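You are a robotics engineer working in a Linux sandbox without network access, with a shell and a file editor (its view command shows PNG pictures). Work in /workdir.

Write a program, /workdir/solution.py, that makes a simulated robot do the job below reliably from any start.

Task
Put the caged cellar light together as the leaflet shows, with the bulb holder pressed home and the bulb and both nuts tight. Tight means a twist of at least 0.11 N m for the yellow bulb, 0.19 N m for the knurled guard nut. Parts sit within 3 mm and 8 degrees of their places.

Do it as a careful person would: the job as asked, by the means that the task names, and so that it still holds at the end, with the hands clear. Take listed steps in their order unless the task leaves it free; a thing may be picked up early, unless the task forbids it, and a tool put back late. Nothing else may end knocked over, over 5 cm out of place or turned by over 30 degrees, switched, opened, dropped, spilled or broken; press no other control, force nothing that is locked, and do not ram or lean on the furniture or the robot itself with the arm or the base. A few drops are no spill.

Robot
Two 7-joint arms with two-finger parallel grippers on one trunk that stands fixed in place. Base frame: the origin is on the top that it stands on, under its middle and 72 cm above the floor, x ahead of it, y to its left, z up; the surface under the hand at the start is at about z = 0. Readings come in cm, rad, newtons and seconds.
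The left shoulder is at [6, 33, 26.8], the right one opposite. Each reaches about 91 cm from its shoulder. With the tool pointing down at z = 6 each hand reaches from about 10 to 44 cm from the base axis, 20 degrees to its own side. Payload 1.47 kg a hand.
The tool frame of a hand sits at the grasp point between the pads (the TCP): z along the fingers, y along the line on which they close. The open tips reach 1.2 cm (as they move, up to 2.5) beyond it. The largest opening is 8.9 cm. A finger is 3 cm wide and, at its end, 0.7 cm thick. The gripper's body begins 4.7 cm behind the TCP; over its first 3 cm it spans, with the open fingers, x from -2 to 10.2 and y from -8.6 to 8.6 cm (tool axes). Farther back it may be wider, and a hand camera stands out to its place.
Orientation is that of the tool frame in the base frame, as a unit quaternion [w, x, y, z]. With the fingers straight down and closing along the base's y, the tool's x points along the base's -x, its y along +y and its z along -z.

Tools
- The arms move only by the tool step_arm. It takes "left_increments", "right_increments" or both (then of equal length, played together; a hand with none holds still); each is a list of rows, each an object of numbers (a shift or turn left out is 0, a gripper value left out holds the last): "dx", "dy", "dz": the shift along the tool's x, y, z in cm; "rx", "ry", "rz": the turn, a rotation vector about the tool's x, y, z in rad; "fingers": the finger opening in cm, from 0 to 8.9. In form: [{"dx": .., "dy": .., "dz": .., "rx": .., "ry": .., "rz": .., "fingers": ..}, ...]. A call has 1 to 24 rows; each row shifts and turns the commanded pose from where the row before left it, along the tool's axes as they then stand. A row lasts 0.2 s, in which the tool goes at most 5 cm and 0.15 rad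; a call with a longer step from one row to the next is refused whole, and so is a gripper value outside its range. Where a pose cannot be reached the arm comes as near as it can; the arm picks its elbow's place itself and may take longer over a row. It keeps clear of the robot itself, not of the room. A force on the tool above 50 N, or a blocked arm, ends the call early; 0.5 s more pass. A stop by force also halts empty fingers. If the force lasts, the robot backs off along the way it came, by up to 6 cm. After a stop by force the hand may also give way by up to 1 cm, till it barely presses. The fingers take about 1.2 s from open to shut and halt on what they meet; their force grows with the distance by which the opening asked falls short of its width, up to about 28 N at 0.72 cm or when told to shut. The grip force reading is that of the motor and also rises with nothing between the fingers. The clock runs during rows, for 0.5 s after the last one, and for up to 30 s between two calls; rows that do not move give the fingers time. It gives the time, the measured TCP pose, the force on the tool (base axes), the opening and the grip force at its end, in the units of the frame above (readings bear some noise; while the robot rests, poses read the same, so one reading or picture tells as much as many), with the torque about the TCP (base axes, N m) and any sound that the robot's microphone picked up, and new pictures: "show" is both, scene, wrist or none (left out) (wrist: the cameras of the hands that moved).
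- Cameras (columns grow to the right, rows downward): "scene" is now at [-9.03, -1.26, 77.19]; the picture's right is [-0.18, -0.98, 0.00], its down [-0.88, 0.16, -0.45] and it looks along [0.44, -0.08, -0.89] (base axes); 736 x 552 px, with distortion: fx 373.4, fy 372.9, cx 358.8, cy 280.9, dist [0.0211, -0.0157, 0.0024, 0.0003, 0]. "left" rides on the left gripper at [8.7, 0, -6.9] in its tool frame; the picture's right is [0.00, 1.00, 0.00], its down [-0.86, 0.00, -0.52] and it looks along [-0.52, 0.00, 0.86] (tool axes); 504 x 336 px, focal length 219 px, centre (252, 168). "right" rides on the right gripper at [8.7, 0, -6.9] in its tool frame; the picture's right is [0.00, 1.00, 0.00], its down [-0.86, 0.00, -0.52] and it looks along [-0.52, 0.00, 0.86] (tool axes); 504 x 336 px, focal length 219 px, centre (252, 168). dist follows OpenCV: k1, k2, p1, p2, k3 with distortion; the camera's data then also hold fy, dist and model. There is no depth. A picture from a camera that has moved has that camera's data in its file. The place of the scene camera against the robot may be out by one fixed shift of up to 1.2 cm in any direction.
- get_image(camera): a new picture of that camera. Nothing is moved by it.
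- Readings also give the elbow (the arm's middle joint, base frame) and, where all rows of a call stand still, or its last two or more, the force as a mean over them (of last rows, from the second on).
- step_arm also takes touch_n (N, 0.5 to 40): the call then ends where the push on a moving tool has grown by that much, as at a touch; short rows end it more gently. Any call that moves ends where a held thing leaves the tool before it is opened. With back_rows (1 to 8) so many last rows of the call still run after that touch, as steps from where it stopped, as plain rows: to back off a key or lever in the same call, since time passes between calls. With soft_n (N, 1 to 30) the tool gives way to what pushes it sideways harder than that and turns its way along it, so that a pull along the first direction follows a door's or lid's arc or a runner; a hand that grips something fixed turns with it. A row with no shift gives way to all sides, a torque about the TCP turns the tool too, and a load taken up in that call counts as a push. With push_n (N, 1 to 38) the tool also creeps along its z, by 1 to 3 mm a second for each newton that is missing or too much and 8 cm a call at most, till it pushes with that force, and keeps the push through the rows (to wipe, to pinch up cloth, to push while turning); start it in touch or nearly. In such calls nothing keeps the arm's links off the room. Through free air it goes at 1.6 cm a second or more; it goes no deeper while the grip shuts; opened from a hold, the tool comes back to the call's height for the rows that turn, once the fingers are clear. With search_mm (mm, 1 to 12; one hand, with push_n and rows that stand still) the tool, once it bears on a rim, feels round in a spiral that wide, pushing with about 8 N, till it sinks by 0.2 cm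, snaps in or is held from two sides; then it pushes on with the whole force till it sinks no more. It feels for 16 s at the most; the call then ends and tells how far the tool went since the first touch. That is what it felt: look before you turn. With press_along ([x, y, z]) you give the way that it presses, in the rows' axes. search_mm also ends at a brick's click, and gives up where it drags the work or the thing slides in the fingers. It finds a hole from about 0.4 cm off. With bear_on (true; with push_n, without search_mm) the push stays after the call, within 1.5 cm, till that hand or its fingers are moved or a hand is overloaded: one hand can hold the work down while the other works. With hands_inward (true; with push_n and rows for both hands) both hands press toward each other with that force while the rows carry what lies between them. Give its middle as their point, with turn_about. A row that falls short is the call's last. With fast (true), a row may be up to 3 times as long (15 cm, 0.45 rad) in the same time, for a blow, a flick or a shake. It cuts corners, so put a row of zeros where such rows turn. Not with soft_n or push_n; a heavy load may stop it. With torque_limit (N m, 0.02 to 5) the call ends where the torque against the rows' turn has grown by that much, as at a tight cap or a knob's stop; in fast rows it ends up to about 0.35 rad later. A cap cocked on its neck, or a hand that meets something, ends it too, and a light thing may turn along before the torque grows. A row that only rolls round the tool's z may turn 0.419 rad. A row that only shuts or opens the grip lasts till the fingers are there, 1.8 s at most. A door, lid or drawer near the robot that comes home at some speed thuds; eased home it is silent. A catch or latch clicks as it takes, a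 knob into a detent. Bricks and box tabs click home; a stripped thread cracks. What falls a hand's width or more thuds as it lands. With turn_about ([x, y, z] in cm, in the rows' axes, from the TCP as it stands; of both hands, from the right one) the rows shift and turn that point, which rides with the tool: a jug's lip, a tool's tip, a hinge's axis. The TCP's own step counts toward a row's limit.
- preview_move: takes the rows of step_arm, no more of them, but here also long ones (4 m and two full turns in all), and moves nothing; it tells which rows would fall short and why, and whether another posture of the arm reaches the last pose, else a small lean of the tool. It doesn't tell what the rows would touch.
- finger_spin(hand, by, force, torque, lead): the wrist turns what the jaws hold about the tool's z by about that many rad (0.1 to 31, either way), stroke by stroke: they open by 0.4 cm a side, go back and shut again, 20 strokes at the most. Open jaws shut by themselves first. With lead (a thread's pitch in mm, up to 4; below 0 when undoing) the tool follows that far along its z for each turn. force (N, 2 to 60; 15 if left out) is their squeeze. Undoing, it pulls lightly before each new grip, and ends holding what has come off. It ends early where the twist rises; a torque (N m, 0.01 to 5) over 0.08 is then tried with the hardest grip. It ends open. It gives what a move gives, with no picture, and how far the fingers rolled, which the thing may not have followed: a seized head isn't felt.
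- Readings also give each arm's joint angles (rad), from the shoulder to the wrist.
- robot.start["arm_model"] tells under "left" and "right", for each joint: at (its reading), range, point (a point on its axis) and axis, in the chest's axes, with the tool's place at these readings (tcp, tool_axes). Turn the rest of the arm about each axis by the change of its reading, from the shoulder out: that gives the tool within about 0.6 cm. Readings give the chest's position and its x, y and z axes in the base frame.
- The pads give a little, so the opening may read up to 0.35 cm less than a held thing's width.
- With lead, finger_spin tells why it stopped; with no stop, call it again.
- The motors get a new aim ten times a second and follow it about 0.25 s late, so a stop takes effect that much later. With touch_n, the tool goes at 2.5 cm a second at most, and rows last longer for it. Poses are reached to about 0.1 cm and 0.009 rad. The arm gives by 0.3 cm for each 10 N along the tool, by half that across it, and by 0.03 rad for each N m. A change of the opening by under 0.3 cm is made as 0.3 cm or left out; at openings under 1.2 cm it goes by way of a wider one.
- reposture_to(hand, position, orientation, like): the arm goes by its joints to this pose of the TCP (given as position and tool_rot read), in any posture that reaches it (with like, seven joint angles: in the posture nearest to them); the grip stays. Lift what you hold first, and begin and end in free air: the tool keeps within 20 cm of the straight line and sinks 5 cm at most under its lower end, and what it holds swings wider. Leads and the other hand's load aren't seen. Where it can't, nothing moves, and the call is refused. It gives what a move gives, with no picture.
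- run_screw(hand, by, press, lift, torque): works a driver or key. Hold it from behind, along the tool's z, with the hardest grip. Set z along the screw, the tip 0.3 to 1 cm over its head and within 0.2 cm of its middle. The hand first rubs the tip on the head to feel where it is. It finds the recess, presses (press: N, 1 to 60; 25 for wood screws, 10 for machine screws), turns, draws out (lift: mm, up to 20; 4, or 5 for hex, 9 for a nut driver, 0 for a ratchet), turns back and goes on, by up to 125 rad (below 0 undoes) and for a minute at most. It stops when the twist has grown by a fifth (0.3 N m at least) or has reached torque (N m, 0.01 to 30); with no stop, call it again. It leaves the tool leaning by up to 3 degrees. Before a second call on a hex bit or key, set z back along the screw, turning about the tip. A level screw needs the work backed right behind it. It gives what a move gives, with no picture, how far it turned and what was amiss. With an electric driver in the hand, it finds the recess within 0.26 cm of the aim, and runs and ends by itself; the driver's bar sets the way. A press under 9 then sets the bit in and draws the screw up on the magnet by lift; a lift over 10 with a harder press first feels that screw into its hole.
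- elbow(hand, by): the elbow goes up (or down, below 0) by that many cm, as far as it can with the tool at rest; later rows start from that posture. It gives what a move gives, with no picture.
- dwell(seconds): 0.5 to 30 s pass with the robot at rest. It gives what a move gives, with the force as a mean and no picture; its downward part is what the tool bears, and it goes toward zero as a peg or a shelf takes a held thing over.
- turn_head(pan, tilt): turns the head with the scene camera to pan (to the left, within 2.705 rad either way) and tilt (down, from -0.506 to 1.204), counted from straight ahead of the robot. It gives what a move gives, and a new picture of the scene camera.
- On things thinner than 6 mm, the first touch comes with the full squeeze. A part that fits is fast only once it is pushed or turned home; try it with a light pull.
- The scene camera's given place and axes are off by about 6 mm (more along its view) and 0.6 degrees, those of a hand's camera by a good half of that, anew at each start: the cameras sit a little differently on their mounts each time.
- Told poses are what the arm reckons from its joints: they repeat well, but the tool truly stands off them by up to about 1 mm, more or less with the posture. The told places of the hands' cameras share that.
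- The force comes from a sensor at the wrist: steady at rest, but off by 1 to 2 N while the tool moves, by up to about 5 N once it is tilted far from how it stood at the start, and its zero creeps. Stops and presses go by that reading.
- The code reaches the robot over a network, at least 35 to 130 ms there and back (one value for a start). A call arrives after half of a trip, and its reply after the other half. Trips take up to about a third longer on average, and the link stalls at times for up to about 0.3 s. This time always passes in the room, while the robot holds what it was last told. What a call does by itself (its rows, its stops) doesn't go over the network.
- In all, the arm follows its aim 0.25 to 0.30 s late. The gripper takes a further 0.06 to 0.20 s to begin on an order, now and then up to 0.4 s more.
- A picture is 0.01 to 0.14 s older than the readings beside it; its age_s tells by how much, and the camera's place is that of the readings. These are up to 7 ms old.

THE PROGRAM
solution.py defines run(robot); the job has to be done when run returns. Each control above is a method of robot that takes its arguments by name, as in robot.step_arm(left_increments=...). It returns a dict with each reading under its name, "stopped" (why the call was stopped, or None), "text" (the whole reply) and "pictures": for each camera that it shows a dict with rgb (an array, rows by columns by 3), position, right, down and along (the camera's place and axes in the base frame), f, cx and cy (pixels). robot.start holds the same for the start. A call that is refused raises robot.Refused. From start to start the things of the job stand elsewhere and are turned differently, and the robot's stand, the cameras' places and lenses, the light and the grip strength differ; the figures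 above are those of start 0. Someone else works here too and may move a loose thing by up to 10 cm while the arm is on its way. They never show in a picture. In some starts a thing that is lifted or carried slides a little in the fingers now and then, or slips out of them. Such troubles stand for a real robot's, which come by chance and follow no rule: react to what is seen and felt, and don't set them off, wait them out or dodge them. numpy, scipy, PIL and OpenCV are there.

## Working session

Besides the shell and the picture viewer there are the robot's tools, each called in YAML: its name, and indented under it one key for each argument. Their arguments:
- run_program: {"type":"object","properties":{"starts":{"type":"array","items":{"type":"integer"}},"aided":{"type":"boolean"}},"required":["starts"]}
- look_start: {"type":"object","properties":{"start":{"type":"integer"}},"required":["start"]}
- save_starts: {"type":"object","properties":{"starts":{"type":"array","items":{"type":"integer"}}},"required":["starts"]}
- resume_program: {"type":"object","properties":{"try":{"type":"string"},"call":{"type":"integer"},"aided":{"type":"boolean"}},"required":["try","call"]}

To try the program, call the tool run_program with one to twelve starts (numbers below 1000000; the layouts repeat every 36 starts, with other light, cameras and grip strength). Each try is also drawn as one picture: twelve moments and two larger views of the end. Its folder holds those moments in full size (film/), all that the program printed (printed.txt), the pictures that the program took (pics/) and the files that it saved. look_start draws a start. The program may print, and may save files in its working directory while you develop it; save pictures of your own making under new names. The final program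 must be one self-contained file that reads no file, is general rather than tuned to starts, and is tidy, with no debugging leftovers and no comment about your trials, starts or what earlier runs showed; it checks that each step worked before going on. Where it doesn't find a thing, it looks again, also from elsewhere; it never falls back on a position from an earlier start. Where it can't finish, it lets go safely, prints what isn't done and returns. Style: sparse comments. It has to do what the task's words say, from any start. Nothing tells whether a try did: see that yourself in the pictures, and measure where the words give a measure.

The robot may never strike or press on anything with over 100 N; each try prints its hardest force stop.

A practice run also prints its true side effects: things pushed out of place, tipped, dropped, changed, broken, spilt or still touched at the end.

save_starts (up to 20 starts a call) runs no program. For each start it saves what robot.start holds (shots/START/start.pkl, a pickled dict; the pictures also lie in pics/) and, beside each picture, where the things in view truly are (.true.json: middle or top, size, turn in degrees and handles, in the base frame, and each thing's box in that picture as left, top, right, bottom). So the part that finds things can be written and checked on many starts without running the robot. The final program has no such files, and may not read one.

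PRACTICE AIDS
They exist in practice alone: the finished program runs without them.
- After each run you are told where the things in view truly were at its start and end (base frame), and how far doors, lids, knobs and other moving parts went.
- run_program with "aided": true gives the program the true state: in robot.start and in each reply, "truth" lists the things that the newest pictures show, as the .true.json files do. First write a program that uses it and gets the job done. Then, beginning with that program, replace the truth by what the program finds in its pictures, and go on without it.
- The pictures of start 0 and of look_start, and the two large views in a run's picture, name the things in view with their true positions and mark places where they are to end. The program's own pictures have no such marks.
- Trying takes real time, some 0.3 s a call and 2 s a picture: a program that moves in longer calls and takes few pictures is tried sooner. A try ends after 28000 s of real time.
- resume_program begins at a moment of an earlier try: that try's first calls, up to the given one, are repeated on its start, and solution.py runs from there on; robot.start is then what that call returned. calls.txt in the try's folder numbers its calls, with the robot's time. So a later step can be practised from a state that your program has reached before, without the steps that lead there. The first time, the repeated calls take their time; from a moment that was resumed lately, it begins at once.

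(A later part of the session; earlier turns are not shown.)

```bash
cd /workdir; cat src/e_arm.py
```

```text
from d_vision import *  # build: drop

DOWN = np.diag([-1.0, 1.0, -1.0])
CAMERA = pose((8.7, 0, -6.9), np.array([[0, 1, 0], [-0.856, 0, -0.517], [-0.517, 0, 0.856]]).T)
GIVE = np.array([0.015, 0.015, 0.03])
# Parked, an arm leans away from the work and turns the bulge of its shoulder away from it.
PARKED = np.array([-2.2, 0.25, 1.55, 1.58, -0.25, 1.55, 0])
# Spheres round the wrist and the hand, in the tool frame.
HAND_BALLS = np.array([(9.3, 0, -8.3), (0, 3.5, -5), (0, -3.5, -5), (0, 0, -0.5)]), np.array([3.2, 4, 4, 3.5])


class Trouble(Exception):
    """A step did not go as planned."""


def spare_room(points, needs, obstacles, enough=2.0):
    """For each set of points, the least distance to an obstacle beyond what the points need."""
    spare, within = np.full(len(points), enough), enough + np.max(needs)
    columns = np.ascontiguousarray(points.transpose(0, 2, 1))
    low, high = columns.min(2) - within, columns.max(2) + within
    for thing in obstacles:
        box = apply(thing.T, thing.shape.corners)
        near = ((box.min(0) < high) & (box.max(0) > low)).all(1)
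        if near.any():
            spare[near] = np.minimum(spare[near], (thing.distance(points[near], within) - needs).min(1))
    return spare


def carried(tools, points):
    return points @ tools[:, :3, :3].transpose(0, 2, 1) + tools[:, None, :3, 3]


def hand_room(tools, width, obstacles, load=None):
    """Spare room of the hand, and of the points that it carries, at each tool pose."""
    _, points, needs = hand(width)
    if load is not None:
        points, needs = np.r_[points, load], np.r_[needs, np.zeros(len(load))]
    spare = spare_room(carried(tools, points[::7]), needs[::7], obstacles)
    free = spare > -0.5
    if free.any():
        spare[free] = spare_room(carried(tools[free], points), needs, obstacles)
    return spare


def ranked(postures, costs):
    """The postures that are of use and differ from each other, the best first."""
    kept = []
    for k in np.argsort(costs):
        if np.isfinite(costs[k]) and all(np.abs(postures[k] - q).max() > 0.5 for q in kept):
            kept.append(postures[k])
    return kept


class Arm:
    """One arm: where it is, where it may go, and the calls that take it there."""

    def __init__(self, rig, side):
        self.rig, self.side = rig, side
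        start = rig.robot.start
        self.linkage = Linkage(start['arm_model'][side], pose(start['chest position'], np.transpose(start['chest axes'])))
        self.mount, self.caution = Mount(), 0.0
        self.held, self.grip, self.span = None, None, 0.0
        self.aimed, self.idle_force = self.pose, np.zeros(3)

    def read(self, name):
        return np.array(self.rig.state[f'{self.side}_{name}'])

    @property
    def other(self):
        return next(arm for arm in self.rig.arms if arm is not self)

    @property
    def pose(self):
        return pose(self.read('position'), Rotation.from_quat(np.roll(self.read('tool_rot'), -1)).as_matrix())

    @property
    def joints(self):
        return self.read('joint angles')

    @property
    def width(self):
        return float(self.read('width'))

    @property
    def push(self):
        return self.read('ft_force') - self.idle_force

    def twist(self, point):
        """The torque on the hand about the upright line through the point."""
        return (self.read('wrist_torque') + np.cross(self.pose[:3, 3] - point, self.push) / 100)[2]

    @property
    def load(self):
        return apply(self.grip, self.held.shape.skin) if self.held else None

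    def hold(self, part, grip):
        """Notes that the fingers have shut on the part; they centre it and square it to the grip that was meant."""
        self.held, self.span = part, self.width
        self.grip = shifted(grip, (local(self.pose, part.middle) - apply(grip, part.shape.middle)) * (1, 0, 1))
        part.T = self.pose @ self.grip

    def lose(self):
        part, self.held = self.held, None
        part.T, part.left_at = None, part.middle
        raise Trouble(f'the {part.name} has left the hand')

    def body(self, q=None):
        """The hand and the links as obstacles, now or in posture q."""
        balls, tools = self.linkage.balls(self.joints if q is None else q)
        return [Thing(hand(self.width)[0], self.pose if q is None else tools[0]),
                Thing(Shape([Balls(balls[0], Linkage.RADII + self.other.caution)]), np.eye(4))]

    def obstacles(self, alone=False):
        """What this arm has to keep clear of; `alone` takes the other arm as parked."""
        things = [t for t in self.rig.things if t.T is not None and t is not self.held]
        return things + self.other.body(PARKED if alone else None)

    def links_room(self, q, obstacles):
        """Spare room of the links against the obstacles, and of the wrist and the hand against the robot."""
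        balls, tools = self.linkage.balls(q)
        outer = np.concatenate([balls[:, 7:], carried(tools, HAND_BALLS[0])], 1)
        radii = np.r_[Linkage.RADII[7:], HAND_BALLS[1]]
        gaps = np.linalg.norm(outer[:, 3:, None] - balls[:, None, :8], axis=-1) - radii[3:, None] - Linkage.RADII[:8]
        links = [t for t in obstacles if isinstance(t.shape.bodies[0], Balls)]
        own = np.minimum(gaps.min((1, 2)), spare_room(outer, radii, [arm.linkage.column for arm in self.rig.arms], 4.0))
        return np.minimum.reduce([spare_room(balls, Linkage.RADII, obstacles, 4.0), own - 0.5 * self.caution,
                                  spare_room(outer[:, -4:], radii[-4:], links, 4.0)])

    def postures(self, paths, obstacles, seeds=4):
        """For each path of tool poses, some first postures and the cost of following it from them."""
        count = len(paths)
        starts = np.concatenate([self.linkage.seeds(paths[:, 0], seeds), np.tile(self.joints, (count, 1, 1))], 1)
        paths = np.repeat(paths, seeds + 1, 0)
        q, cost = starts.reshape(-1, 7), np.zeros(len(paths))
        live, first = np.arange(len(paths)), np.zeros((len(paths), 7))
        for k in range(paths.shape[1]):
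            reached, fine = self.linkage.solve(paths[live, k], q)
            if k:
                fine &= np.abs(reached - q).max(1) < 1.3
            else:
                first = reached
            room = self.links_room(reached, obstacles)
            fine &= room > 0.3
            cost[live] = np.maximum(cost[live], self.linkage.strain(reached) + 0.15 * (4 - room))
            cost[live[~fine]] = np.inf
            live, q = live[fine], reached[fine]
            if not len(live):
                break
        across = np.maximum(-paths[:, 0, 1, 3] * np.sign(self.linkage.shoulder[1]), 0)
        cost += 0.04 * np.abs(first - self.joints).sum(1) + 0.025 * across + self.rig.whims(len(cost))
        return first.reshape(count, -1, 7), cost.reshape(count, -1)

    def efforts(self, paths, obstacles, seeds=4):
        return self.postures(paths, obstacles, seeds)[1].min(1)

    def postures_for(self, path, obstacles):
        q, cost = self.postures(np.array([path]), obstacles, 12)
        return ranked(q[0], cost[0])

    def passable(self, a, b, obstacles):
        q = np.linspace(a, b, int(np.abs(b - a).max() / 0.05) + 2)
        room = self.links_room(q, obstacles)
        if room.min() < min(0.5, room[0]) - 0.2:
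            return False
        tools = self.linkage.chain(q)[2]
        room = hand_room(tools, self.width, obstacles, self.load)
        gone = np.r_[0, np.cumsum(np.linalg.norm(np.diff(tools[:, :3, 3], axis=0), axis=1))]
        needed = np.minimum(np.minimum(room[0] + 0.15 * gone, room[-1] + 0.15 * (gone[-1] - gone)), 1.9) - 0.2
        return bool((room >= needed).all())

    def raised(self, q, by):
        return self.linkage.solve(shifted(self.linkage.chain(q)[2][0], by * Z), q)[0][0]

    def aloft(self, q, obstacles):
        """A posture above all that may lie about to which there is a free way from q, straight up or aslant."""
        tool, canopy = self.linkage.chain(q)[2][0], [self.rig.canopy]
        for ways in [Z], circle(0.35, 1, count=8)[0], circle(0.8, 1, count=8)[0], circle(1.5, 1, count=8)[0]:
            reached, found = np.tile(q, (len(ways), 1)), {}
            for by in np.arange(0, 30, 2.5):
                reached, fine = self.linkage.solve(np.array([shifted(tool, by * way) for way in ways]), reached)
                balls, tools = self.linkage.balls(reached)
                room = np.minimum(hand_room(tools, self.width, canopy, self.load), spare_room(balls, Linkage.RADII, canopy))
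                found = {k: reached[k] for k in np.flatnonzero(fine & (room > 1.5))} | found
                if len(found) >= fine.sum():
                    break
            for end in sorted(found.values(), key=lambda end: -self.links_room(end, obstacles)[0]):
                if self.passable(q, end, obstacles):
                    return end

    def detour(self, start, end, obstacles):
        """Postures from start to end, found in a web of chance ones whose links are checked as they are needed."""
        chance = self.rig.chance
        nodes = start + chance.uniform(-0.2, 1.2, (500, 1)).clip(0, 1) * (end - start)
        nodes = (nodes + chance.normal(0, chance.uniform(0.05, 0.7, (500, 1)), (500, 7))).clip(*0.93 * self.linkage.range.T)
        tools = self.linkage.chain(nodes)[2]
        nodes = nodes[(tools[:, 0, 3] > 0) & (tools[:, 2, 3] < 60) & (self.links_room(nodes, obstacles) > 1.5)
                      & (hand_room(tools, self.width, obstacles, self.load) > 1.9)]
        nodes = np.r_[[start, end], nodes]
        free = functools.cache(lambda a, b: self.passable(nodes[a], nodes[b], obstacles))
        costs = np.linalg.norm((nodes[:, None] - nodes) * (1, 1.5, 1, 1.2, 0.6, 0.6, 0.3), axis=2) ** 1.7
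        for _ in range(200):
            onward, path = dijkstra(costs, indices=1, return_predecessors=True)[1], [0]
            while path[-1] > 1 or len(path) == 1:
                path.append(onward[path[-1]])
            if path[-1] < 0:
                return
            blocked = [(a, b) for a, b in zip(path, path[1:]) if not free(a, b)]
            for a, b in blocked:
                costs[a, b] = costs[b, a] = 0
            if not blocked:
                stops = [0]
                while stops[-1] != 1:
                    stops.append(next(b for b in reversed(path) if free(stops[-1], b)))
                return list(nodes[stops])

    def route(self, goal, high):
        """Postures by which the joints get to the goal without meeting anything."""
        start, end, obstacles = self.joints, goal, self.obstacles()
        if high:
            start, end = self.aloft(start, obstacles), self.aloft(end, obstacles)
            if start is None or end is None:
                return
            obstacles.append(self.rig.canopy)
        for by in 0, 6, 14:
            stops = [start, self.raised((start + end) / 2, by), end] if by else [start, end]
            if all(self.passable(a, b, obstacles) for a, b in zip(stops, stops[1:])):
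                return [*stops, goal]
        stops = self.detour(start, end, obstacles)
        return stops and [*stops, goal]

    def call(self, control, goal, **arguments):
        """Works a control that is to end at the goal, and keeps track of the pose that the arm is told to hold."""
        try:
            self.rig.state = getattr(self.rig.robot, control)(**arguments)
        except self.rig.robot.Refused as refusal:
            self.caution += 1.2
            raise Trouble(f'{control} was refused: {refusal}')
        now, way = self.pose, goal[:3, 3] - self.aimed[:3, 3]
        likely = shifted(now, -now[:3, :3] @ (GIVE * (self.push @ now[:3, :3])))
        if self.rig.state['stopped'] and norm(way) > 0.01:
            goal = between(self.aimed, goal, (now[:3, 3] - self.aimed[:3, 3]) @ way / norm(way) ** 2)
        lost = norm(goal[:3, 3] - likely[:3, 3]) > 0.18 or norm(turn_between(goal, now)) > 0.025
        self.aimed = goal if not lost else likely if norm(self.push) > 3 else now
        if self.held:
            self.held.T = now @ self.grip
            if self.width < 0.55 * self.span or 'left the tool' in (self.rig.state['stopped'] or ''):
                self.lose()
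        return self.rig.state['stopped']

    def swing_to(self, q, depth=0):
        tools = self.linkage.chain(np.linspace(self.joints, q, 13))[2]
        points = tools[:, :3, 3]
        bulge = np.linalg.norm(points - np.linspace(points[0], points[-1], 13), axis=1).max()
        if depth < 3 and (bulge > 14 or points[:, 2].min() < min(points[0, 2], points[-1, 2]) - 3):
            self.swing_to((self.joints + q) / 2, depth + 1)
            return self.swing_to(q, depth + 1)
        quaternion = np.roll(Rotation.from_matrix(tools[-1, :3, :3]).as_quat(), 1)
        stopped = self.call('reposture_to', tools[-1], hand=self.side, position=points[-1].tolist(),
                            orientation=quaternion.tolist(), like=q.tolist())
        if stopped:
            raise Trouble(f'the {self.side} arm was stopped: {stopped}')
        self.idle_force = self.read('ft_force')

    def back_out(self):
        """Leaves a tight place in a straight line, the way that keeps most room."""
        back, obstacles = -self.aimed[:3, 2], self.obstacles()
        ways = [Z, back, unit(Z + back), *unit(circle(1, 1.5, count=8)[0])]
        paths = np.array([[shifted(self.aimed, by * way) for by in np.arange(0.5, 8.1, 0.5)] for way in ways])
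        room = np.array([hand_room(path, self.width, obstacles, self.load) for path in paths])
        q, fine = self.linkage.solve(paths[:, -1], np.tile(self.joints, (len(ways), 1)))
        merit = 3 * np.minimum(room.min(1), 0.3) + np.minimum(room[:, -1], self.links_room(q, obstacles)) + np.array(ways)[:, 2]
        self.follow(paths[(merit - 9 * ~fine).argmax()], touch_n=8)

    def travel(self, goals):
        """Goes to the first of the postures to which there is a free way, high over the work if there is one."""
        for attempt in range(3 * bool(goals)):
            if attempt:
                self.back_out()
            for high, goal in itertools.product((True, False), goals[:3]):
                route = self.route(goal, high)
                if route:
                    for last, stop in zip([self.joints, *route], route):
                        if np.abs(stop - last).max() > 0.01:
                            self.swing_to(stop)
                    return
        raise Trouble(f'the {self.side} arm finds no free way')

    def park(self):
        if np.abs(self.joints - PARKED)[:6].max() > 0.25:
            self.travel([np.r_[PARKED[:6], self.joints[6].clip(-2.6, 2.6)], PARKED])

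    def follow(self, path, **options):
        """Takes the tool through the poses, one to a row; tells why it was stopped, if it was."""
        for k in range(0, len(path), 24):
            stops = [self.aimed, *path[k:k + 24]]
            rows = [np.r_[local(a, b[:3, 3]), turn_between(a, b) @ a[:3, :3]].round(6) for a, b in zip(stops, stops[1:])]
            rows = [dict(zip(('dx', 'dy', 'dz', 'rx', 'ry', 'rz'), row.tolist())) for row in rows]
            stopped = self.call('step_arm', stops[-1], **{f'{self.side}_increments': rows}, **options)
            if stopped:
                return stopped

    def move(self, goal, stride=2.0, **options):
        count = int(max(norm(goal[:3, 3] - self.aimed[:3, 3]) / stride, norm(turn_between(self.aimed, goal)) / 0.1)) + 1
        return self.follow([between(self.aimed, goal, (k + 1) / count) for k in range(count)], **options)

    def lift(self, by, stride=1.0, **options):
        return self.move(shifted(self.aimed, by * Z), stride, **options)

    def press(self, force, **options):
        self.follow([self.aimed] * 6, push_n=force, press_along=(-self.aimed[2, :3]).tolist(), **options)

    def unload(self):
        """Takes back the give of the arm after it has pushed."""
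        for _ in range(2):
            if norm(self.push) > 3:
                self.move(pose(self.pose[:3, 3], self.aimed[:3, :3]), 0.3)

    def rise(self):
        q = self.aloft(self.joints, self.obstacles())
        if q is not None and np.abs(q - self.joints).max() > 0.01:
            self.swing_to(q)

    def fingers(self, width):
        self.call('step_arm', self.aimed, **{f'{self.side}_increments': [{'fingers': float(np.clip(width, 0, OPEN))}]})
        return self.width

    def view(self, reply):
        return View(reply['pictures'][self.side], self.mount, self.pose, self.width, self.other.body())

    def picture(self):
        return self.view(self.rig.robot.get_image(camera=self.side))

    def viewpoints(self, points, distance, elevation, bearing=None, keep_off=()):
        """The postures with the best free view of the points from near the wished place."""
        target, obstacles = np.mean(points, 0), self.obstacles() + list(keep_off)
        wishes = np.array(list(itertools.product((0, 4, 9), (0, -12, 12, -24, 24), range(0, 360, 20), (0, 90, 180, 270))))
        wishes = wishes[np.abs(wishes[:, 1] + elevation - 52) < 38]
        cost = 0.08 * wishes[:, 0] + 0.03 * np.abs(wishes[:, 1]) + 0.1 * (wishes[:, 3] > 0)
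        if bearing is None:
            cost += 0.002 * np.abs(wrapped(wishes[:, 2] - heading(self.linkage.shoulder - target), 360))
        else:
            cost += 0.012 * np.abs(wrapped(wishes[:, 2:3] - bearing, 360)).min(1)
        found, totals = [], []
        for batch in np.array_split(np.argsort(cost), len(cost) // 60):
            if cost[batch[0]] > min(totals, default=np.inf) - 0.5:
                break
            farther, higher, around, roll = wishes[batch].T
            facing = Rotation.from_euler('ZYZ', np.c_[around, -90 - elevation - higher, roll - 90], True).as_matrix()
            cameras = poses(target - (distance + farther)[:, None] * facing[..., 2], facing @ turn(X, -8))
            tools = cameras @ inverse(CAMERA)
            free = hand_room(tools, self.width, obstacles) > 1.9
            if not free.any():
                continue
            q, effort = self.postures(tools[free, None], obstacles)
            hidden = [np.mean(np.any([t.hides(points, eye) for t in obstacles if t.shape.opaque], 0)) if fine else 1
                      for eye, fine in zip(cameras[free, :3, 3], np.isfinite(effort).any(1))]
            found += list(q[np.arange(len(q)), effort.argmin(1)])
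            totals += list(cost[batch][free] + effort.min(1) + 4 * np.array(hidden))
        return ranked(found, totals)
```

```bash
cd /workdir; cat src/g_grasps.py src/h_rig.py
```

```text
from f_search import *  # build: drop

LEANS = [0, *(side * lean for lean in (15, 30, 45, 54, 61, 72, 90, 120, 135, 150) for side in (1, -1))]
# Where on the pads a part is taken: how far from the finger tips, and how far off their middle.
PINCHES = [(2.2, 0), (1.5, 0), (1.1, 0), (0.8, 0), (0.55, 0),
           *((depth, side * aside) for depth, aside in ((1.1, 0.5), (0.8, 0.5), (0.8, 0.9), (0.55, 0.9)) for side in (1, -1))]
ROLLS = np.array([pose(R=turn(Z, a)) for a in range(0, 360, 15)])
HOVER = 6.0
THREAD = 0.49


class Part(Thing):
    """A part of the light.

    It is gripped, `width` wide, at one of the `stations` on its axis. It lies about at one of the `tilts` and
    may be put down at one of the `rests`. It goes to its `seat` on the base, and is lined up at each of the
    heights in `gates`. One that comes in `pieces`, a round core and a key, has to be turned the right way too.
    """

    def __init__(self, name, shape, width, stations, tilts, rests, seat, gates, pieces=None, leeway=0.25, torque=0.0):
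        super().__init__(shape)
        self.name, self.width, self.stations, self.tilts, self.rests = name, width, stations, tilts, rests
        self.seat, self.gates, self.leeway, self.torque = pose(seat), gates, leeway, torque
        self.core, self.key = pieces or (shape, None)
        self.size = np.linalg.norm(self.core.skin - self.core.middle, axis=1).max()
        self.opening = width + 1.6
        self.seated, self.done, self.left_at = False, False, None

    @functools.cache
    def grasps(self, lean):
        """Tool poses in the part's frame that lean so against its axis, and how poor a hold each is."""
        R = turn(Y, lean) @ DOWN
        station, depth, aside = np.array([(s, *pinch) for s in self.stations for pinch in PINCHES]).T
        tools = poses(np.outer(station, Z) - np.c_[aside, 0 * aside, finger_tip(self.width) - depth] @ R.T, R)
        poorness = 1.2 * np.maximum(1.2 - depth, 0) + 0.1 * np.abs(depth - 1.6) + 0.7 * np.abs(aside)
        fits = hand_room(tools, self.opening - 1.1, [Thing(self.shape, np.eye(4))]) > -0.02
        return tools[fits], poorness[fits]

    def squared(self, T, across=Y):
        """Pose T turned about the part's axis, where that makes no difference, so that its y is level."""
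        if self.key:
            return T
        axis = T[:3, 2]
        y = unit(np.cross(Z, axis)) if abs(axis[2]) < 0.995 else unit(across - (across @ axis) * axis)
        return pose(T[:3, 3], np.c_[np.cross(y, axis), y, axis])


class Gasket(Part):
    """A ring that gives when gripped across. It is picked by its WALL, but passes the bulb only held by its FACES."""
    THICKNESS = 0.5
    WALL = np.array([pose((0, 2.76, finger_tip(1.3)), DOWN @ turn(Z, a)) for a in (0, 180)])
    FACES = np.array([pose((2.75 + finger_tip(0.5), 0, 0.25), np.c_[Y, -Z, -X] @ turn(Z, a)) for a in (0, 180)])

    def grasps(self, lean):
        return self.WALL, np.zeros(len(self.WALL))


class Site:
    """A pose of a part, at which it is to be taken or left by a hand that comes straight down."""

    def __init__(self, rig, part, T, drop=0.0, rise=HOVER):
        self.arms, self.part, self.T, self.drop, self.rise = rig.arms, part, T, drop, rise
        self.obstacles = [t for t in rig.things if t.T is not None and t is not part]
        self.tables = {}

    def room(self, tools):
        room, points = hand_room(tools, self.part.width, self.obstacles), hand(self.part.opening)[1][::5]
        for up in (0, *np.arange(2, self.rise + 1, 3)):
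            free = room > 0
            if free.any():
                more = (spare_room(carried(tools[free], points) + up * Z, 0, self.obstacles) if up
                        else hand_room(tools[free], self.part.opening, self.obstacles))
                room[free] = np.minimum(room[free], more)
        return room

    def table(self, lean):
        """Tool poses by grasp and roll, the gaps that they leave under the part, and their cost by arm."""
        if lean not in self.tables:
            tools = self.T @ ROLLS @ self.part.grasps(lean)[0][:, None]
            tilt = np.degrees(np.arccos(np.clip(-tools[..., 2, 2], -1, 1)))
            cost, gaps = np.full(tilt.shape, np.inf), np.zeros(tilt.shape)
            for gap in np.arange(0, self.drop + 0.01, 0.2):
                left = np.isinf(cost) & (tilt < 95)
                if left.any():
                    tools[left, 2, 3] += gap - gaps[left]
                    room = self.room(tools[left])
                    gaps[left], cost[left] = gap, np.where(room > 0, 2 * np.maximum(0.4 - room, 0) + gap, np.inf)
            effort = np.zeros((len(self.arms), 1, len(ROLLS)))
            rolls = np.flatnonzero(np.isfinite(cost).any(0))
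            if len(rolls):
                paths = np.array([self.path(tools[cost[:, roll].argmin(), roll]) for roll in rolls])
                for a, arm in enumerate(self.arms):
                    effort[a, 0, rolls] = arm.efforts(paths, [*self.obstacles, *arm.other.body(PARKED)])
            self.tables[lean] = tools, gaps, cost + 0.7 * (tilt / 45) ** 2 + effort
        return self.tables[lean]

    def path(self, tool):
        return [shifted(tool, self.rise * Z), tool]


class Plan:
    """The best way for one arm to carry a part from one site to another."""

    def __init__(self, here, there, limit=np.inf):
        part, half = here.part, len(ROLLS) // 2
        self.cost, self.here, self.there, self.axis, self.away = np.inf, here, there, Z, there.rise * Z
        for lean in LEANS:
            poorness = part.grasps(lean)[1] + 0.6 * bool(lean) + 0.008 * abs(lean)
            least = poorness.min(initial=np.inf) + 0.7 * (lean / 45) ** 2 * (there.T[2, 2] > 0.9) + 0.3
            if least >= min(self.cost, limit) or np.isinf(here.table(lean)[2]).all():
                continue
            (picks, _, taking), (places, gaps, leaving) = here.table(lean), there.table(lean)
            onward = np.minimum(leaving, np.roll(leaving, half, 2)) if part.key else leaving.min(2, keepdims=True)
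            total = taking + onward + poorness[:, None]
            if total.min() < self.cost:
                a, grasp, roll = np.unravel_index(total.argmin(), total.shape)
                last = min((roll % half, roll % half + half) if part.key else range(2 * half),
                           key=leaving[a, grasp].__getitem__)
                self.cost, self.arm, self.gap = total.min(), here.arms[a], gaps[grasp, last]
                self.pick, self.place = here.path(picks[grasp, roll]), there.path(places[grasp, last])


def backed(tool, by):
    return tool @ pose(-by * Z)


class Handover:
    """The best way for one arm to pick the gasket and pass it to the other, which lowers it from the side."""

    def __init__(self, rig, part):
        self.cost, self.here = np.inf, Site(rig, part, shifted(part.squared(part.T), 0.15 * Z))
        seat, obstacles = (rig.base.T @ part.seat)[:3, 3], self.here.obstacles
        for tilt, rim in itertools.product((8, 11, 14, 18), (2.0, 2.4, 2.9)):
            poorness, gap = 0.35 * (tilt - 8) + 2 * (rim - 2), rim - 2.6 * np.sin(np.radians(tilt))
            if poorness + 2 > self.cost:
                continue
            rings = [pose(seat + gap * Z, turn(Z, bearing) @ turn(Y, -tilt)) for bearing in range(0, 360, 8)]
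            tools = (np.array(rings)[:, None] @ part.FACES).reshape(-1, 4, 4)
            paths = np.array([[backed(shifted(tool, 17 * Z), 3), *(shifted(tool, up * Z) for up in (17, 10, 4, 0)),
                               backed(tool, 2.5), shifted(backed(tool, 2.5), 10 * Z)] for tool in tools])
            room = np.min([hand_room(paths[:, k], 1.3, obstacles) for k in range(paths.shape[1])], 0)
            free = np.flatnonzero(room > -0.05)
            for arm in rig.arms if len(free) else ():
                q, cost = arm.postures(paths[free], obstacles, 8)
                q, cost = q[np.arange(len(q)), cost.argmin(1)], cost.min(1)
                cost += [0.012 * angle(-tool[:3, 2], (arm.linkage.shoulder - seat) * (1, 1, 0)) for tool in tools[free]]
                for k in np.argsort(cost):
                    if poorness + cost[k] + 1 < self.cost:
                        ring = rings[free[k] // 2]
                        self.consider(arm, q[k], paths[free[k]], shifted(ring, 17 * Z), gap, poorness + cost[k])
        if np.isinf(self.cost):
            raise Trouble('the hands find no way to bring the gasket to its seat')

    def consider(self, arm, q, path, ring, gap, cost):
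        picks, _, taking = self.here.table(0)
        taking = taking[self.here.arms.index(arm.other)]
        offers = ring @ ROLLS[3:10] @ self.here.part.WALL[:, None]
        paths = np.array([[backed(tool, 4), tool] for tool in offers.reshape(-1, 4, 4)])
        obstacles = [*self.here.obstacles, *arm.body(arm.linkage.solve(path[1], q)[0][0])]
        efforts = arm.other.efforts(paths, obstacles) + np.where(hand_room(paths[:, 1], 3, obstacles) > 0.5, 0, np.inf)
        total = cost + 0.5 * (efforts.reshape(2, -1) + taking.min(1, keepdims=True) + 0.2 * np.abs(np.arange(-3, 4)))
        if total.min() < self.cost:
            grasp, roll = np.unravel_index(total.argmin(), total.shape)
            self.cost, self.giver, self.arm, self.gap, self.ring = total.min(), arm.other, arm, gap, ring
            self.pick, self.offer = self.here.path(picks[grasp, taking[grasp].argmin()]), paths[total.argmin()]
            self.place, self.axis, self.away = path, ring[:3, 2], path[5, :3, 3] - path[4, :3, 3]


def free_spots(rig, part):
    """Level places with the most room around them, the best first."""
    places = apply(rig.board.T, level(lattice((0, 0), (20, 28), 1.5).reshape(-1, 2), 0.0))
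    radius = part.size + 1.5
    heights = ground(rig.board, places[:, None] + np.r_[circle(radius, 0)[0], circle(radius / 2, 0)[0]])
    places[:, 2] = heights.max(1)
    others = [t for t in rig.things if t.T is not None and t not in (part, rig.board, rig.table)]
    others += [arm.linkage.column for arm in rig.arms]
    room = np.min([t.distance(places + up * Z, 20) for t in others for up in (0.8, 6)], 0)
    room[(np.ptp(heights, axis=1) > 0.1) | (room < radius)] = -np.inf
    return [places[j] for (_, j), in peaks(room[None], places, 3, 9)]


def plan_carry(rig, part):
    """How to take the part to its seat, or else to a place from which that can be done."""
    seat = Site(rig, part, rig.base.T @ part.seat, rise=part.gates[0] - part.seat[2, 3] + 2)
    here = Site(rig, part, part.squared(part.T))
    best = Plan(here, seat)
    worth = best.cost
    rests = ((spot, turn(Z, yaw) @ turn(Y, tilt)) for spot in free_spots(rig, part) for tilt in part.rests
             for yaw in ((90, 270, 0, 180, 45, 225, 135, 315) if tilt else (0,)))
    for k, (spot, R) in enumerate(rests):
        if worth < 7 + 0.7 * k:
            break
        T = pose(spot - (part.shape.skin @ R[2]).min() * Z - R @ part.shape.middle * (1, 1, 0), R)
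        onward = Plan(Site(rig, part, T), seat, 8).cost
        if onward < 8:
            plan = Plan(here, Site(rig, part, T, 1.2 * (part.shape is NUT)))
            if (plan.cost + onward) / 2 + 2 < worth:
                best, worth = plan, (plan.cost + onward) / 2 + 2
    if np.isinf(worth):
        raise Trouble(f'no hand can take the {part.name} as it lies')
    return best, best.there is seat


def swivelled(tool, point, degrees):
    R = turn(Z, degrees)
    return pose(point + R @ (tool[:3, 3] - point), R @ tool[:3, :3])


def plan_strokes(rig, part):
    """An arm that can screw the seated part down, and its path: from above to the part, and through one stroke."""
    site, options = Site(rig, part, shifted(rig.base.T @ part.seat, -0.3 * Z)), []
    for lean in (0, 15, -15, 30, -30):
        tools, _, cost = site.table(lean)
        worst = cost = cost + part.grasps(lean)[1][:, None] + 0.03 * abs(lean)
        for span in range(1, 9):
            worst = np.maximum(worst, np.roll(cost, span, 2))
            for a, grasp, roll in zip(*np.nonzero(np.isfinite(worst))):
                options.append((worst[a, grasp, roll] + 10 / span, rig.arms[a], tools[grasp, roll], 15 * span))
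    for _, arm, tool, span in sorted(options, key=lambda option: option[0])[:60]:
        path = [*site.path(tool), *(swivelled(tool, part.T[:3, 3], -span * k / 3) for k in (1, 2, 3))]
        if arm.postures_for(path, arm.obstacles(True)):
            return arm, path, span
    raise Trouble(f'no hand can turn the {part.name}')


def light_parts():
    nuts = [Part(f'{side} nut', NUT, 2.4, [1.05], (0, 27, 55, 90, 180), (0, 90), (0, y, 6.2), [7.1], torque=0.19)
            for side, y in (('left', STUD), ('right', -STUD))]
    return [Part('bulb holder', HOLDER, 3.6, [2.2], (0, 25, 85), (), (0, 0, 5.5), [7.2], pieces=HOLDER_PIECES, leeway=0.9),
            Part('collar', COLLAR, 4.7, [1.2], (0, 15, 30, 90), (0,), (0, 0, 6.3), [9.0]),
            Part('bulb', BULB, 4.2, [6.2], (82, 70, 96), (82,), (0, 0, 6.85), [9.0], torque=0.11),
            Gasket('gasket', GASKET, 1.28, [0.25], (0, 15, 32), (50,), (0, 0, 4.22), [15.6, 9.2]),
            Part('globe', GLOBE, 6.0, [7.0, 5.0], (0, 11, 93), (93.7,), (0, 0, 4.7), [15.4, 9.0]),
            Part('guard', GUARD, 2.2, [12.4], (0, 8, 15), (0,), (0, 0, 5.3), [16.6, 7.1], pieces=GUARD_PIECES), *nuts]
from g_grasps import *  # build: drop

ACROSS = np.array([90, -90])
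# Target against the board, distance, elevation and bearing of the views that take in the whole work.
SURVEY = {'left': [((4, 18, 1.4), 33, 65, 150), ((-12, 12, 1.4), 33, 65, 30), ((0, 0, 6.8), 25, 50, 150),
                   ((0, 0, 6.8), 25, 60, 60)],
          'right': [((5, -20, 3.4), 33, 65, 210), ((-10, -20, 1.4), 33, 65, -20), ((0, 0, 6.8), 25, 50, 215),
                    ((0, 0, 6.8), 25, 60, -50)]}


def around(point, radius=3.0):
    return point + radius * np.array([0 * X, X, -X, Y, -Y])


class Rig:
    """The robot, and what it has seen of the things before it."""

    def __init__(self, robot):
        self.robot, self.state = robot, robot.start
        self.table, self.canopy = Thing(TABLE, np.eye(4)), Thing(UNEXPLORED, np.eye(4))
        self.board, self.base, self.leaflet, self.room = map(Thing, (BOARD, BASE, LEAFLET, SURROUNDINGS))
        self.parts = light_parts()
        self.things = [self.table, Thing(MAST, np.eye(4)), self.board, self.base, self.leaflet, self.room, *self.parts]
        self.arms = [Arm(self, 'left'), Arm(self, 'right')]
        self.failures, self.chance = 0, np.random.default_rng(0)

    def whims(self, count):
        """Chance additions to costs, so that a step that keeps failing is tried in other ways."""
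        return 0.8 * max(self.failures - 1, 0) * self.chance.random(count)

    @property
    def known(self):
        return [t for t in self.things if t.T is not None] + [arm.linkage.column for arm in self.arms]

    @property
    def loose(self):
        return [part for part in self.parts if not part.seated and all(arm.held is not part for arm in self.arms)]

    def track_base(self, views):
        """Follows the base, which has some play between its pegs, and what is on it."""
        things, found = [self.base, *(part for part in self.parts if part.seated)], []
        starts = [thing.T for thing in things]
        for reaches in (3, 2, 2), (8, 6, 4, 2):
            for thing, T in zip(things, starts):
                thing.T = T
            fit([Unknown(things, (0.3, 0.3, 0.005, 0.001, 0.001, 0.04), self.base.T)], views, self.known, reaches)
            found.append((agreement(self.base, views, self.known), [thing.T for thing in things]))
        for thing, T in zip(things, max(found, key=lambda pair: pair[0])[1]):
            thing.T = T

    def look(self, points, distance, elevation, bearing=None, arms=None, low=False):
        """A list with one picture of the points, or an empty one where no hand gets a view."""
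        for arm in arms or sorted(self.arms, key=lambda arm: norm(arm.linkage.shoulder - points[0])):
            arm.other.park()
            with contextlib.suppress(Trouble):
                arm.travel(arm.viewpoints(points, distance, elevation, bearing, [] if low else [self.canopy]))
                return [arm.picture()]
        return []

    def look_twice(self, target, radius, distance, elevation):
        views = self.look(around(target, radius), distance, elevation)
        bearing = heading(views[0].eye - target) if views else 180
        return views + self.look(around(target, radius), distance, elevation, bearing + ACROSS)

    def find_board(self):
        views = [arm.view(self.robot.start) for arm in self.arms]
        for y in (-14, 12, -40, None):
            found = []
            for T in standing_guesses(BOARD, (-6, 0, 6), lattice((30, -10), (16, 44), 1.0), 1.2, views, self.known, 3):
                board, base = Thing(BOARD, T), Thing(BASE, T)
                fit([Unknown([board, base], (2, 2, 0.01, 0.001, 0.001, 0.1), T)], views, self.known,
                    (14, 12, 10, 8, 6, 5, 4, 3, 2, 2), True)
                found.append((min(likeness(board, views, [base]), agreement(base, views, [board])), board.T))
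                for arm in self.arms:
                    arm.mount.offset = np.zeros(6)
            score, T = max(found, key=lambda pair: pair[0])
            if score > 0.33:
                self.board.T = self.base.T = self.room.T = T
                self.canopy = Thing(Shape(hull=[LOOSE_ROOM, LEAFLET_ROOM]), T)
                return
            if y is not None:
                views = [view for arm, aside in zip(self.arms, (10, -10))
                         for view in self.look(around(np.array([28, y + aside, 2.0])), 40, 70, 180, [arm])]
        raise Trouble('the board with the base is not to be seen')

    def survey(self, turned=0):
        return [view for arm in self.arms for target, distance, elevation, bearing in SURVEY[arm.side]
                for view in self.look(around(apply(self.board.T, target)), distance, elevation, bearing + turned, [arm])]

    def explore(self):
        """Finds the board, learns how the cameras sit, and then finds the leaflet and the parts."""
        self.find_board()
        views = self.survey()
        fit([Unknown([t], (1, 1, 0.01, 0.001, 0.001, 0.03), t.T) for t in (self.board, self.base)], views, self.known,
            (14, 12, 10, 8, 6, 5, 4, 3, 2, 2), True)
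        table = apply(self.board.T, level(np.r_[lattice((14, 0), (3, 32), 1), lattice((-15, 0), (4, 32), 1)], 0.05))
        table = table.reshape(-1, 3)
        for arm in self.arms:
            hues = [view.sample(view.hues, view.project(table)[None])[0][view.shows(table, self.known)]
                    for view in views if view.mount is arm.mount]
            arm.mount.grey = tuple(np.median(np.concatenate(hues), 0).tolist())
        self.find_leaflet(views)
        self.find_parts(views)

    def find_leaflet(self, views):
        xy, found = lattice(self.board.T[:2, 3] + (28, 0), (9, 15), 0.8), []
        for T in standing_guesses(LEAFLET, range(-15, 16, 3), xy, 0.8, views, self.known, 4):
            found.append(Thing(LEAFLET, T))
            fit([Unknown(found[-1:], (2, 2, 0.05, 0.005, 0.005, 0.1), T)], views, self.known, (7, 5, 4, 3, 2, 2))
        best = max(found, key=lambda thing: agreement(thing, views, self.known))
        if agreement(best, views, self.known) > 0.35:
            self.leaflet.T, self.canopy = best.T, Thing(Shape(hull=[LOOSE_ROOM]), self.board.T)
        else:
            self.things.append(Thing(Shape(hull=[LEAFLET_ROOM]), self.board.T))

    def find_parts(self, views, reach=(26, 37)):
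        for part in sorted(self.loose, key=lambda part: part.shape is NUT):
            if part.T is None:
                T, score = search(part, self.board.T[:3, 3], reach, self.board, views, self.known)
                part.T = T if score > 0.8 * SURE else None

    def notice_changes(self, views):
        """Looks for the loose parts that the pictures should show where they were, but don't."""
        for part in self.loose:
            if part.T is not None:
                seen = [view for view in views if norm(view.eye - part.middle) < 22 + 3 * part.size
                        and view.shows(apply(part.T, part.core.skin), [t for t in self.known if t is not part]).mean() > 0.6]
                if seen and not self.stays(part, seen, 0.8):
                    T, score = search(part, part.middle, 12, self.board, views, self.known)
                    part.T = T if score > SURE else None

    def stays(self, part, views, within):
        """Whether the pictures show the part so near to where it is thought to be."""
        thing, others = Thing(part.shape, part.T), [t for t in self.known if t is not part]
        fit([Unknown([thing], (0.4, 0.4, 0.2, 0.05, 0.05, 0.05))], views, others, (5, 3, 2))
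        aside = max(norm(np.cross(thing.middle - part.middle, unit(part.middle - view.eye))) for view in views)
        return aside < within and likeness(thing, views, others) > 0.55 * SURE

    def locate(self, part):
        """Finds out just how the part lies, and gives the pictures that show it."""
        views = []
        if part.T is None and part.left_at is not None:
            views = self.look_twice(level(part.left_at[:2], 2.0), 6, 28, 62)
            T, score = search(part, part.left_at, 13, self.board, views, self.known)
            part.T = T if score > SURE else None
        for attempt in range(5):
            if part.T is None or attempt < 2 and any(p.T is None for p in self.loose):
                self.find_parts(self.survey(50 * attempt) + views, (26 + 2 * attempt, 37 + 2 * attempt))
            if part.T is None:
                continue
            target = part.middle
            points = around(target + 0.3 * Z, 0.6 * part.size)
            views = self.look(points, 25, 62)
            self.notice_changes(views)
            if part.T is None or norm(part.middle - target) > 3 or attempt < 1 and any(p.T is None for p in self.loose):
                continue
            bearing = heading(views[0].eye - target) if views else 180
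            for aside in (70, -70):
                views += self.look(points, 15 + 1.5 * part.size, 42, bearing + aside, low=True)
            part.T, score = search(part, part.middle, 2, self.board, views, self.known)
            if score > SURE:
                settle(part, self.board, views, self.known)
                part.left_at = None
                return views
            part.T = None
        raise Trouble(f'the {part.name} is not to be found')
```

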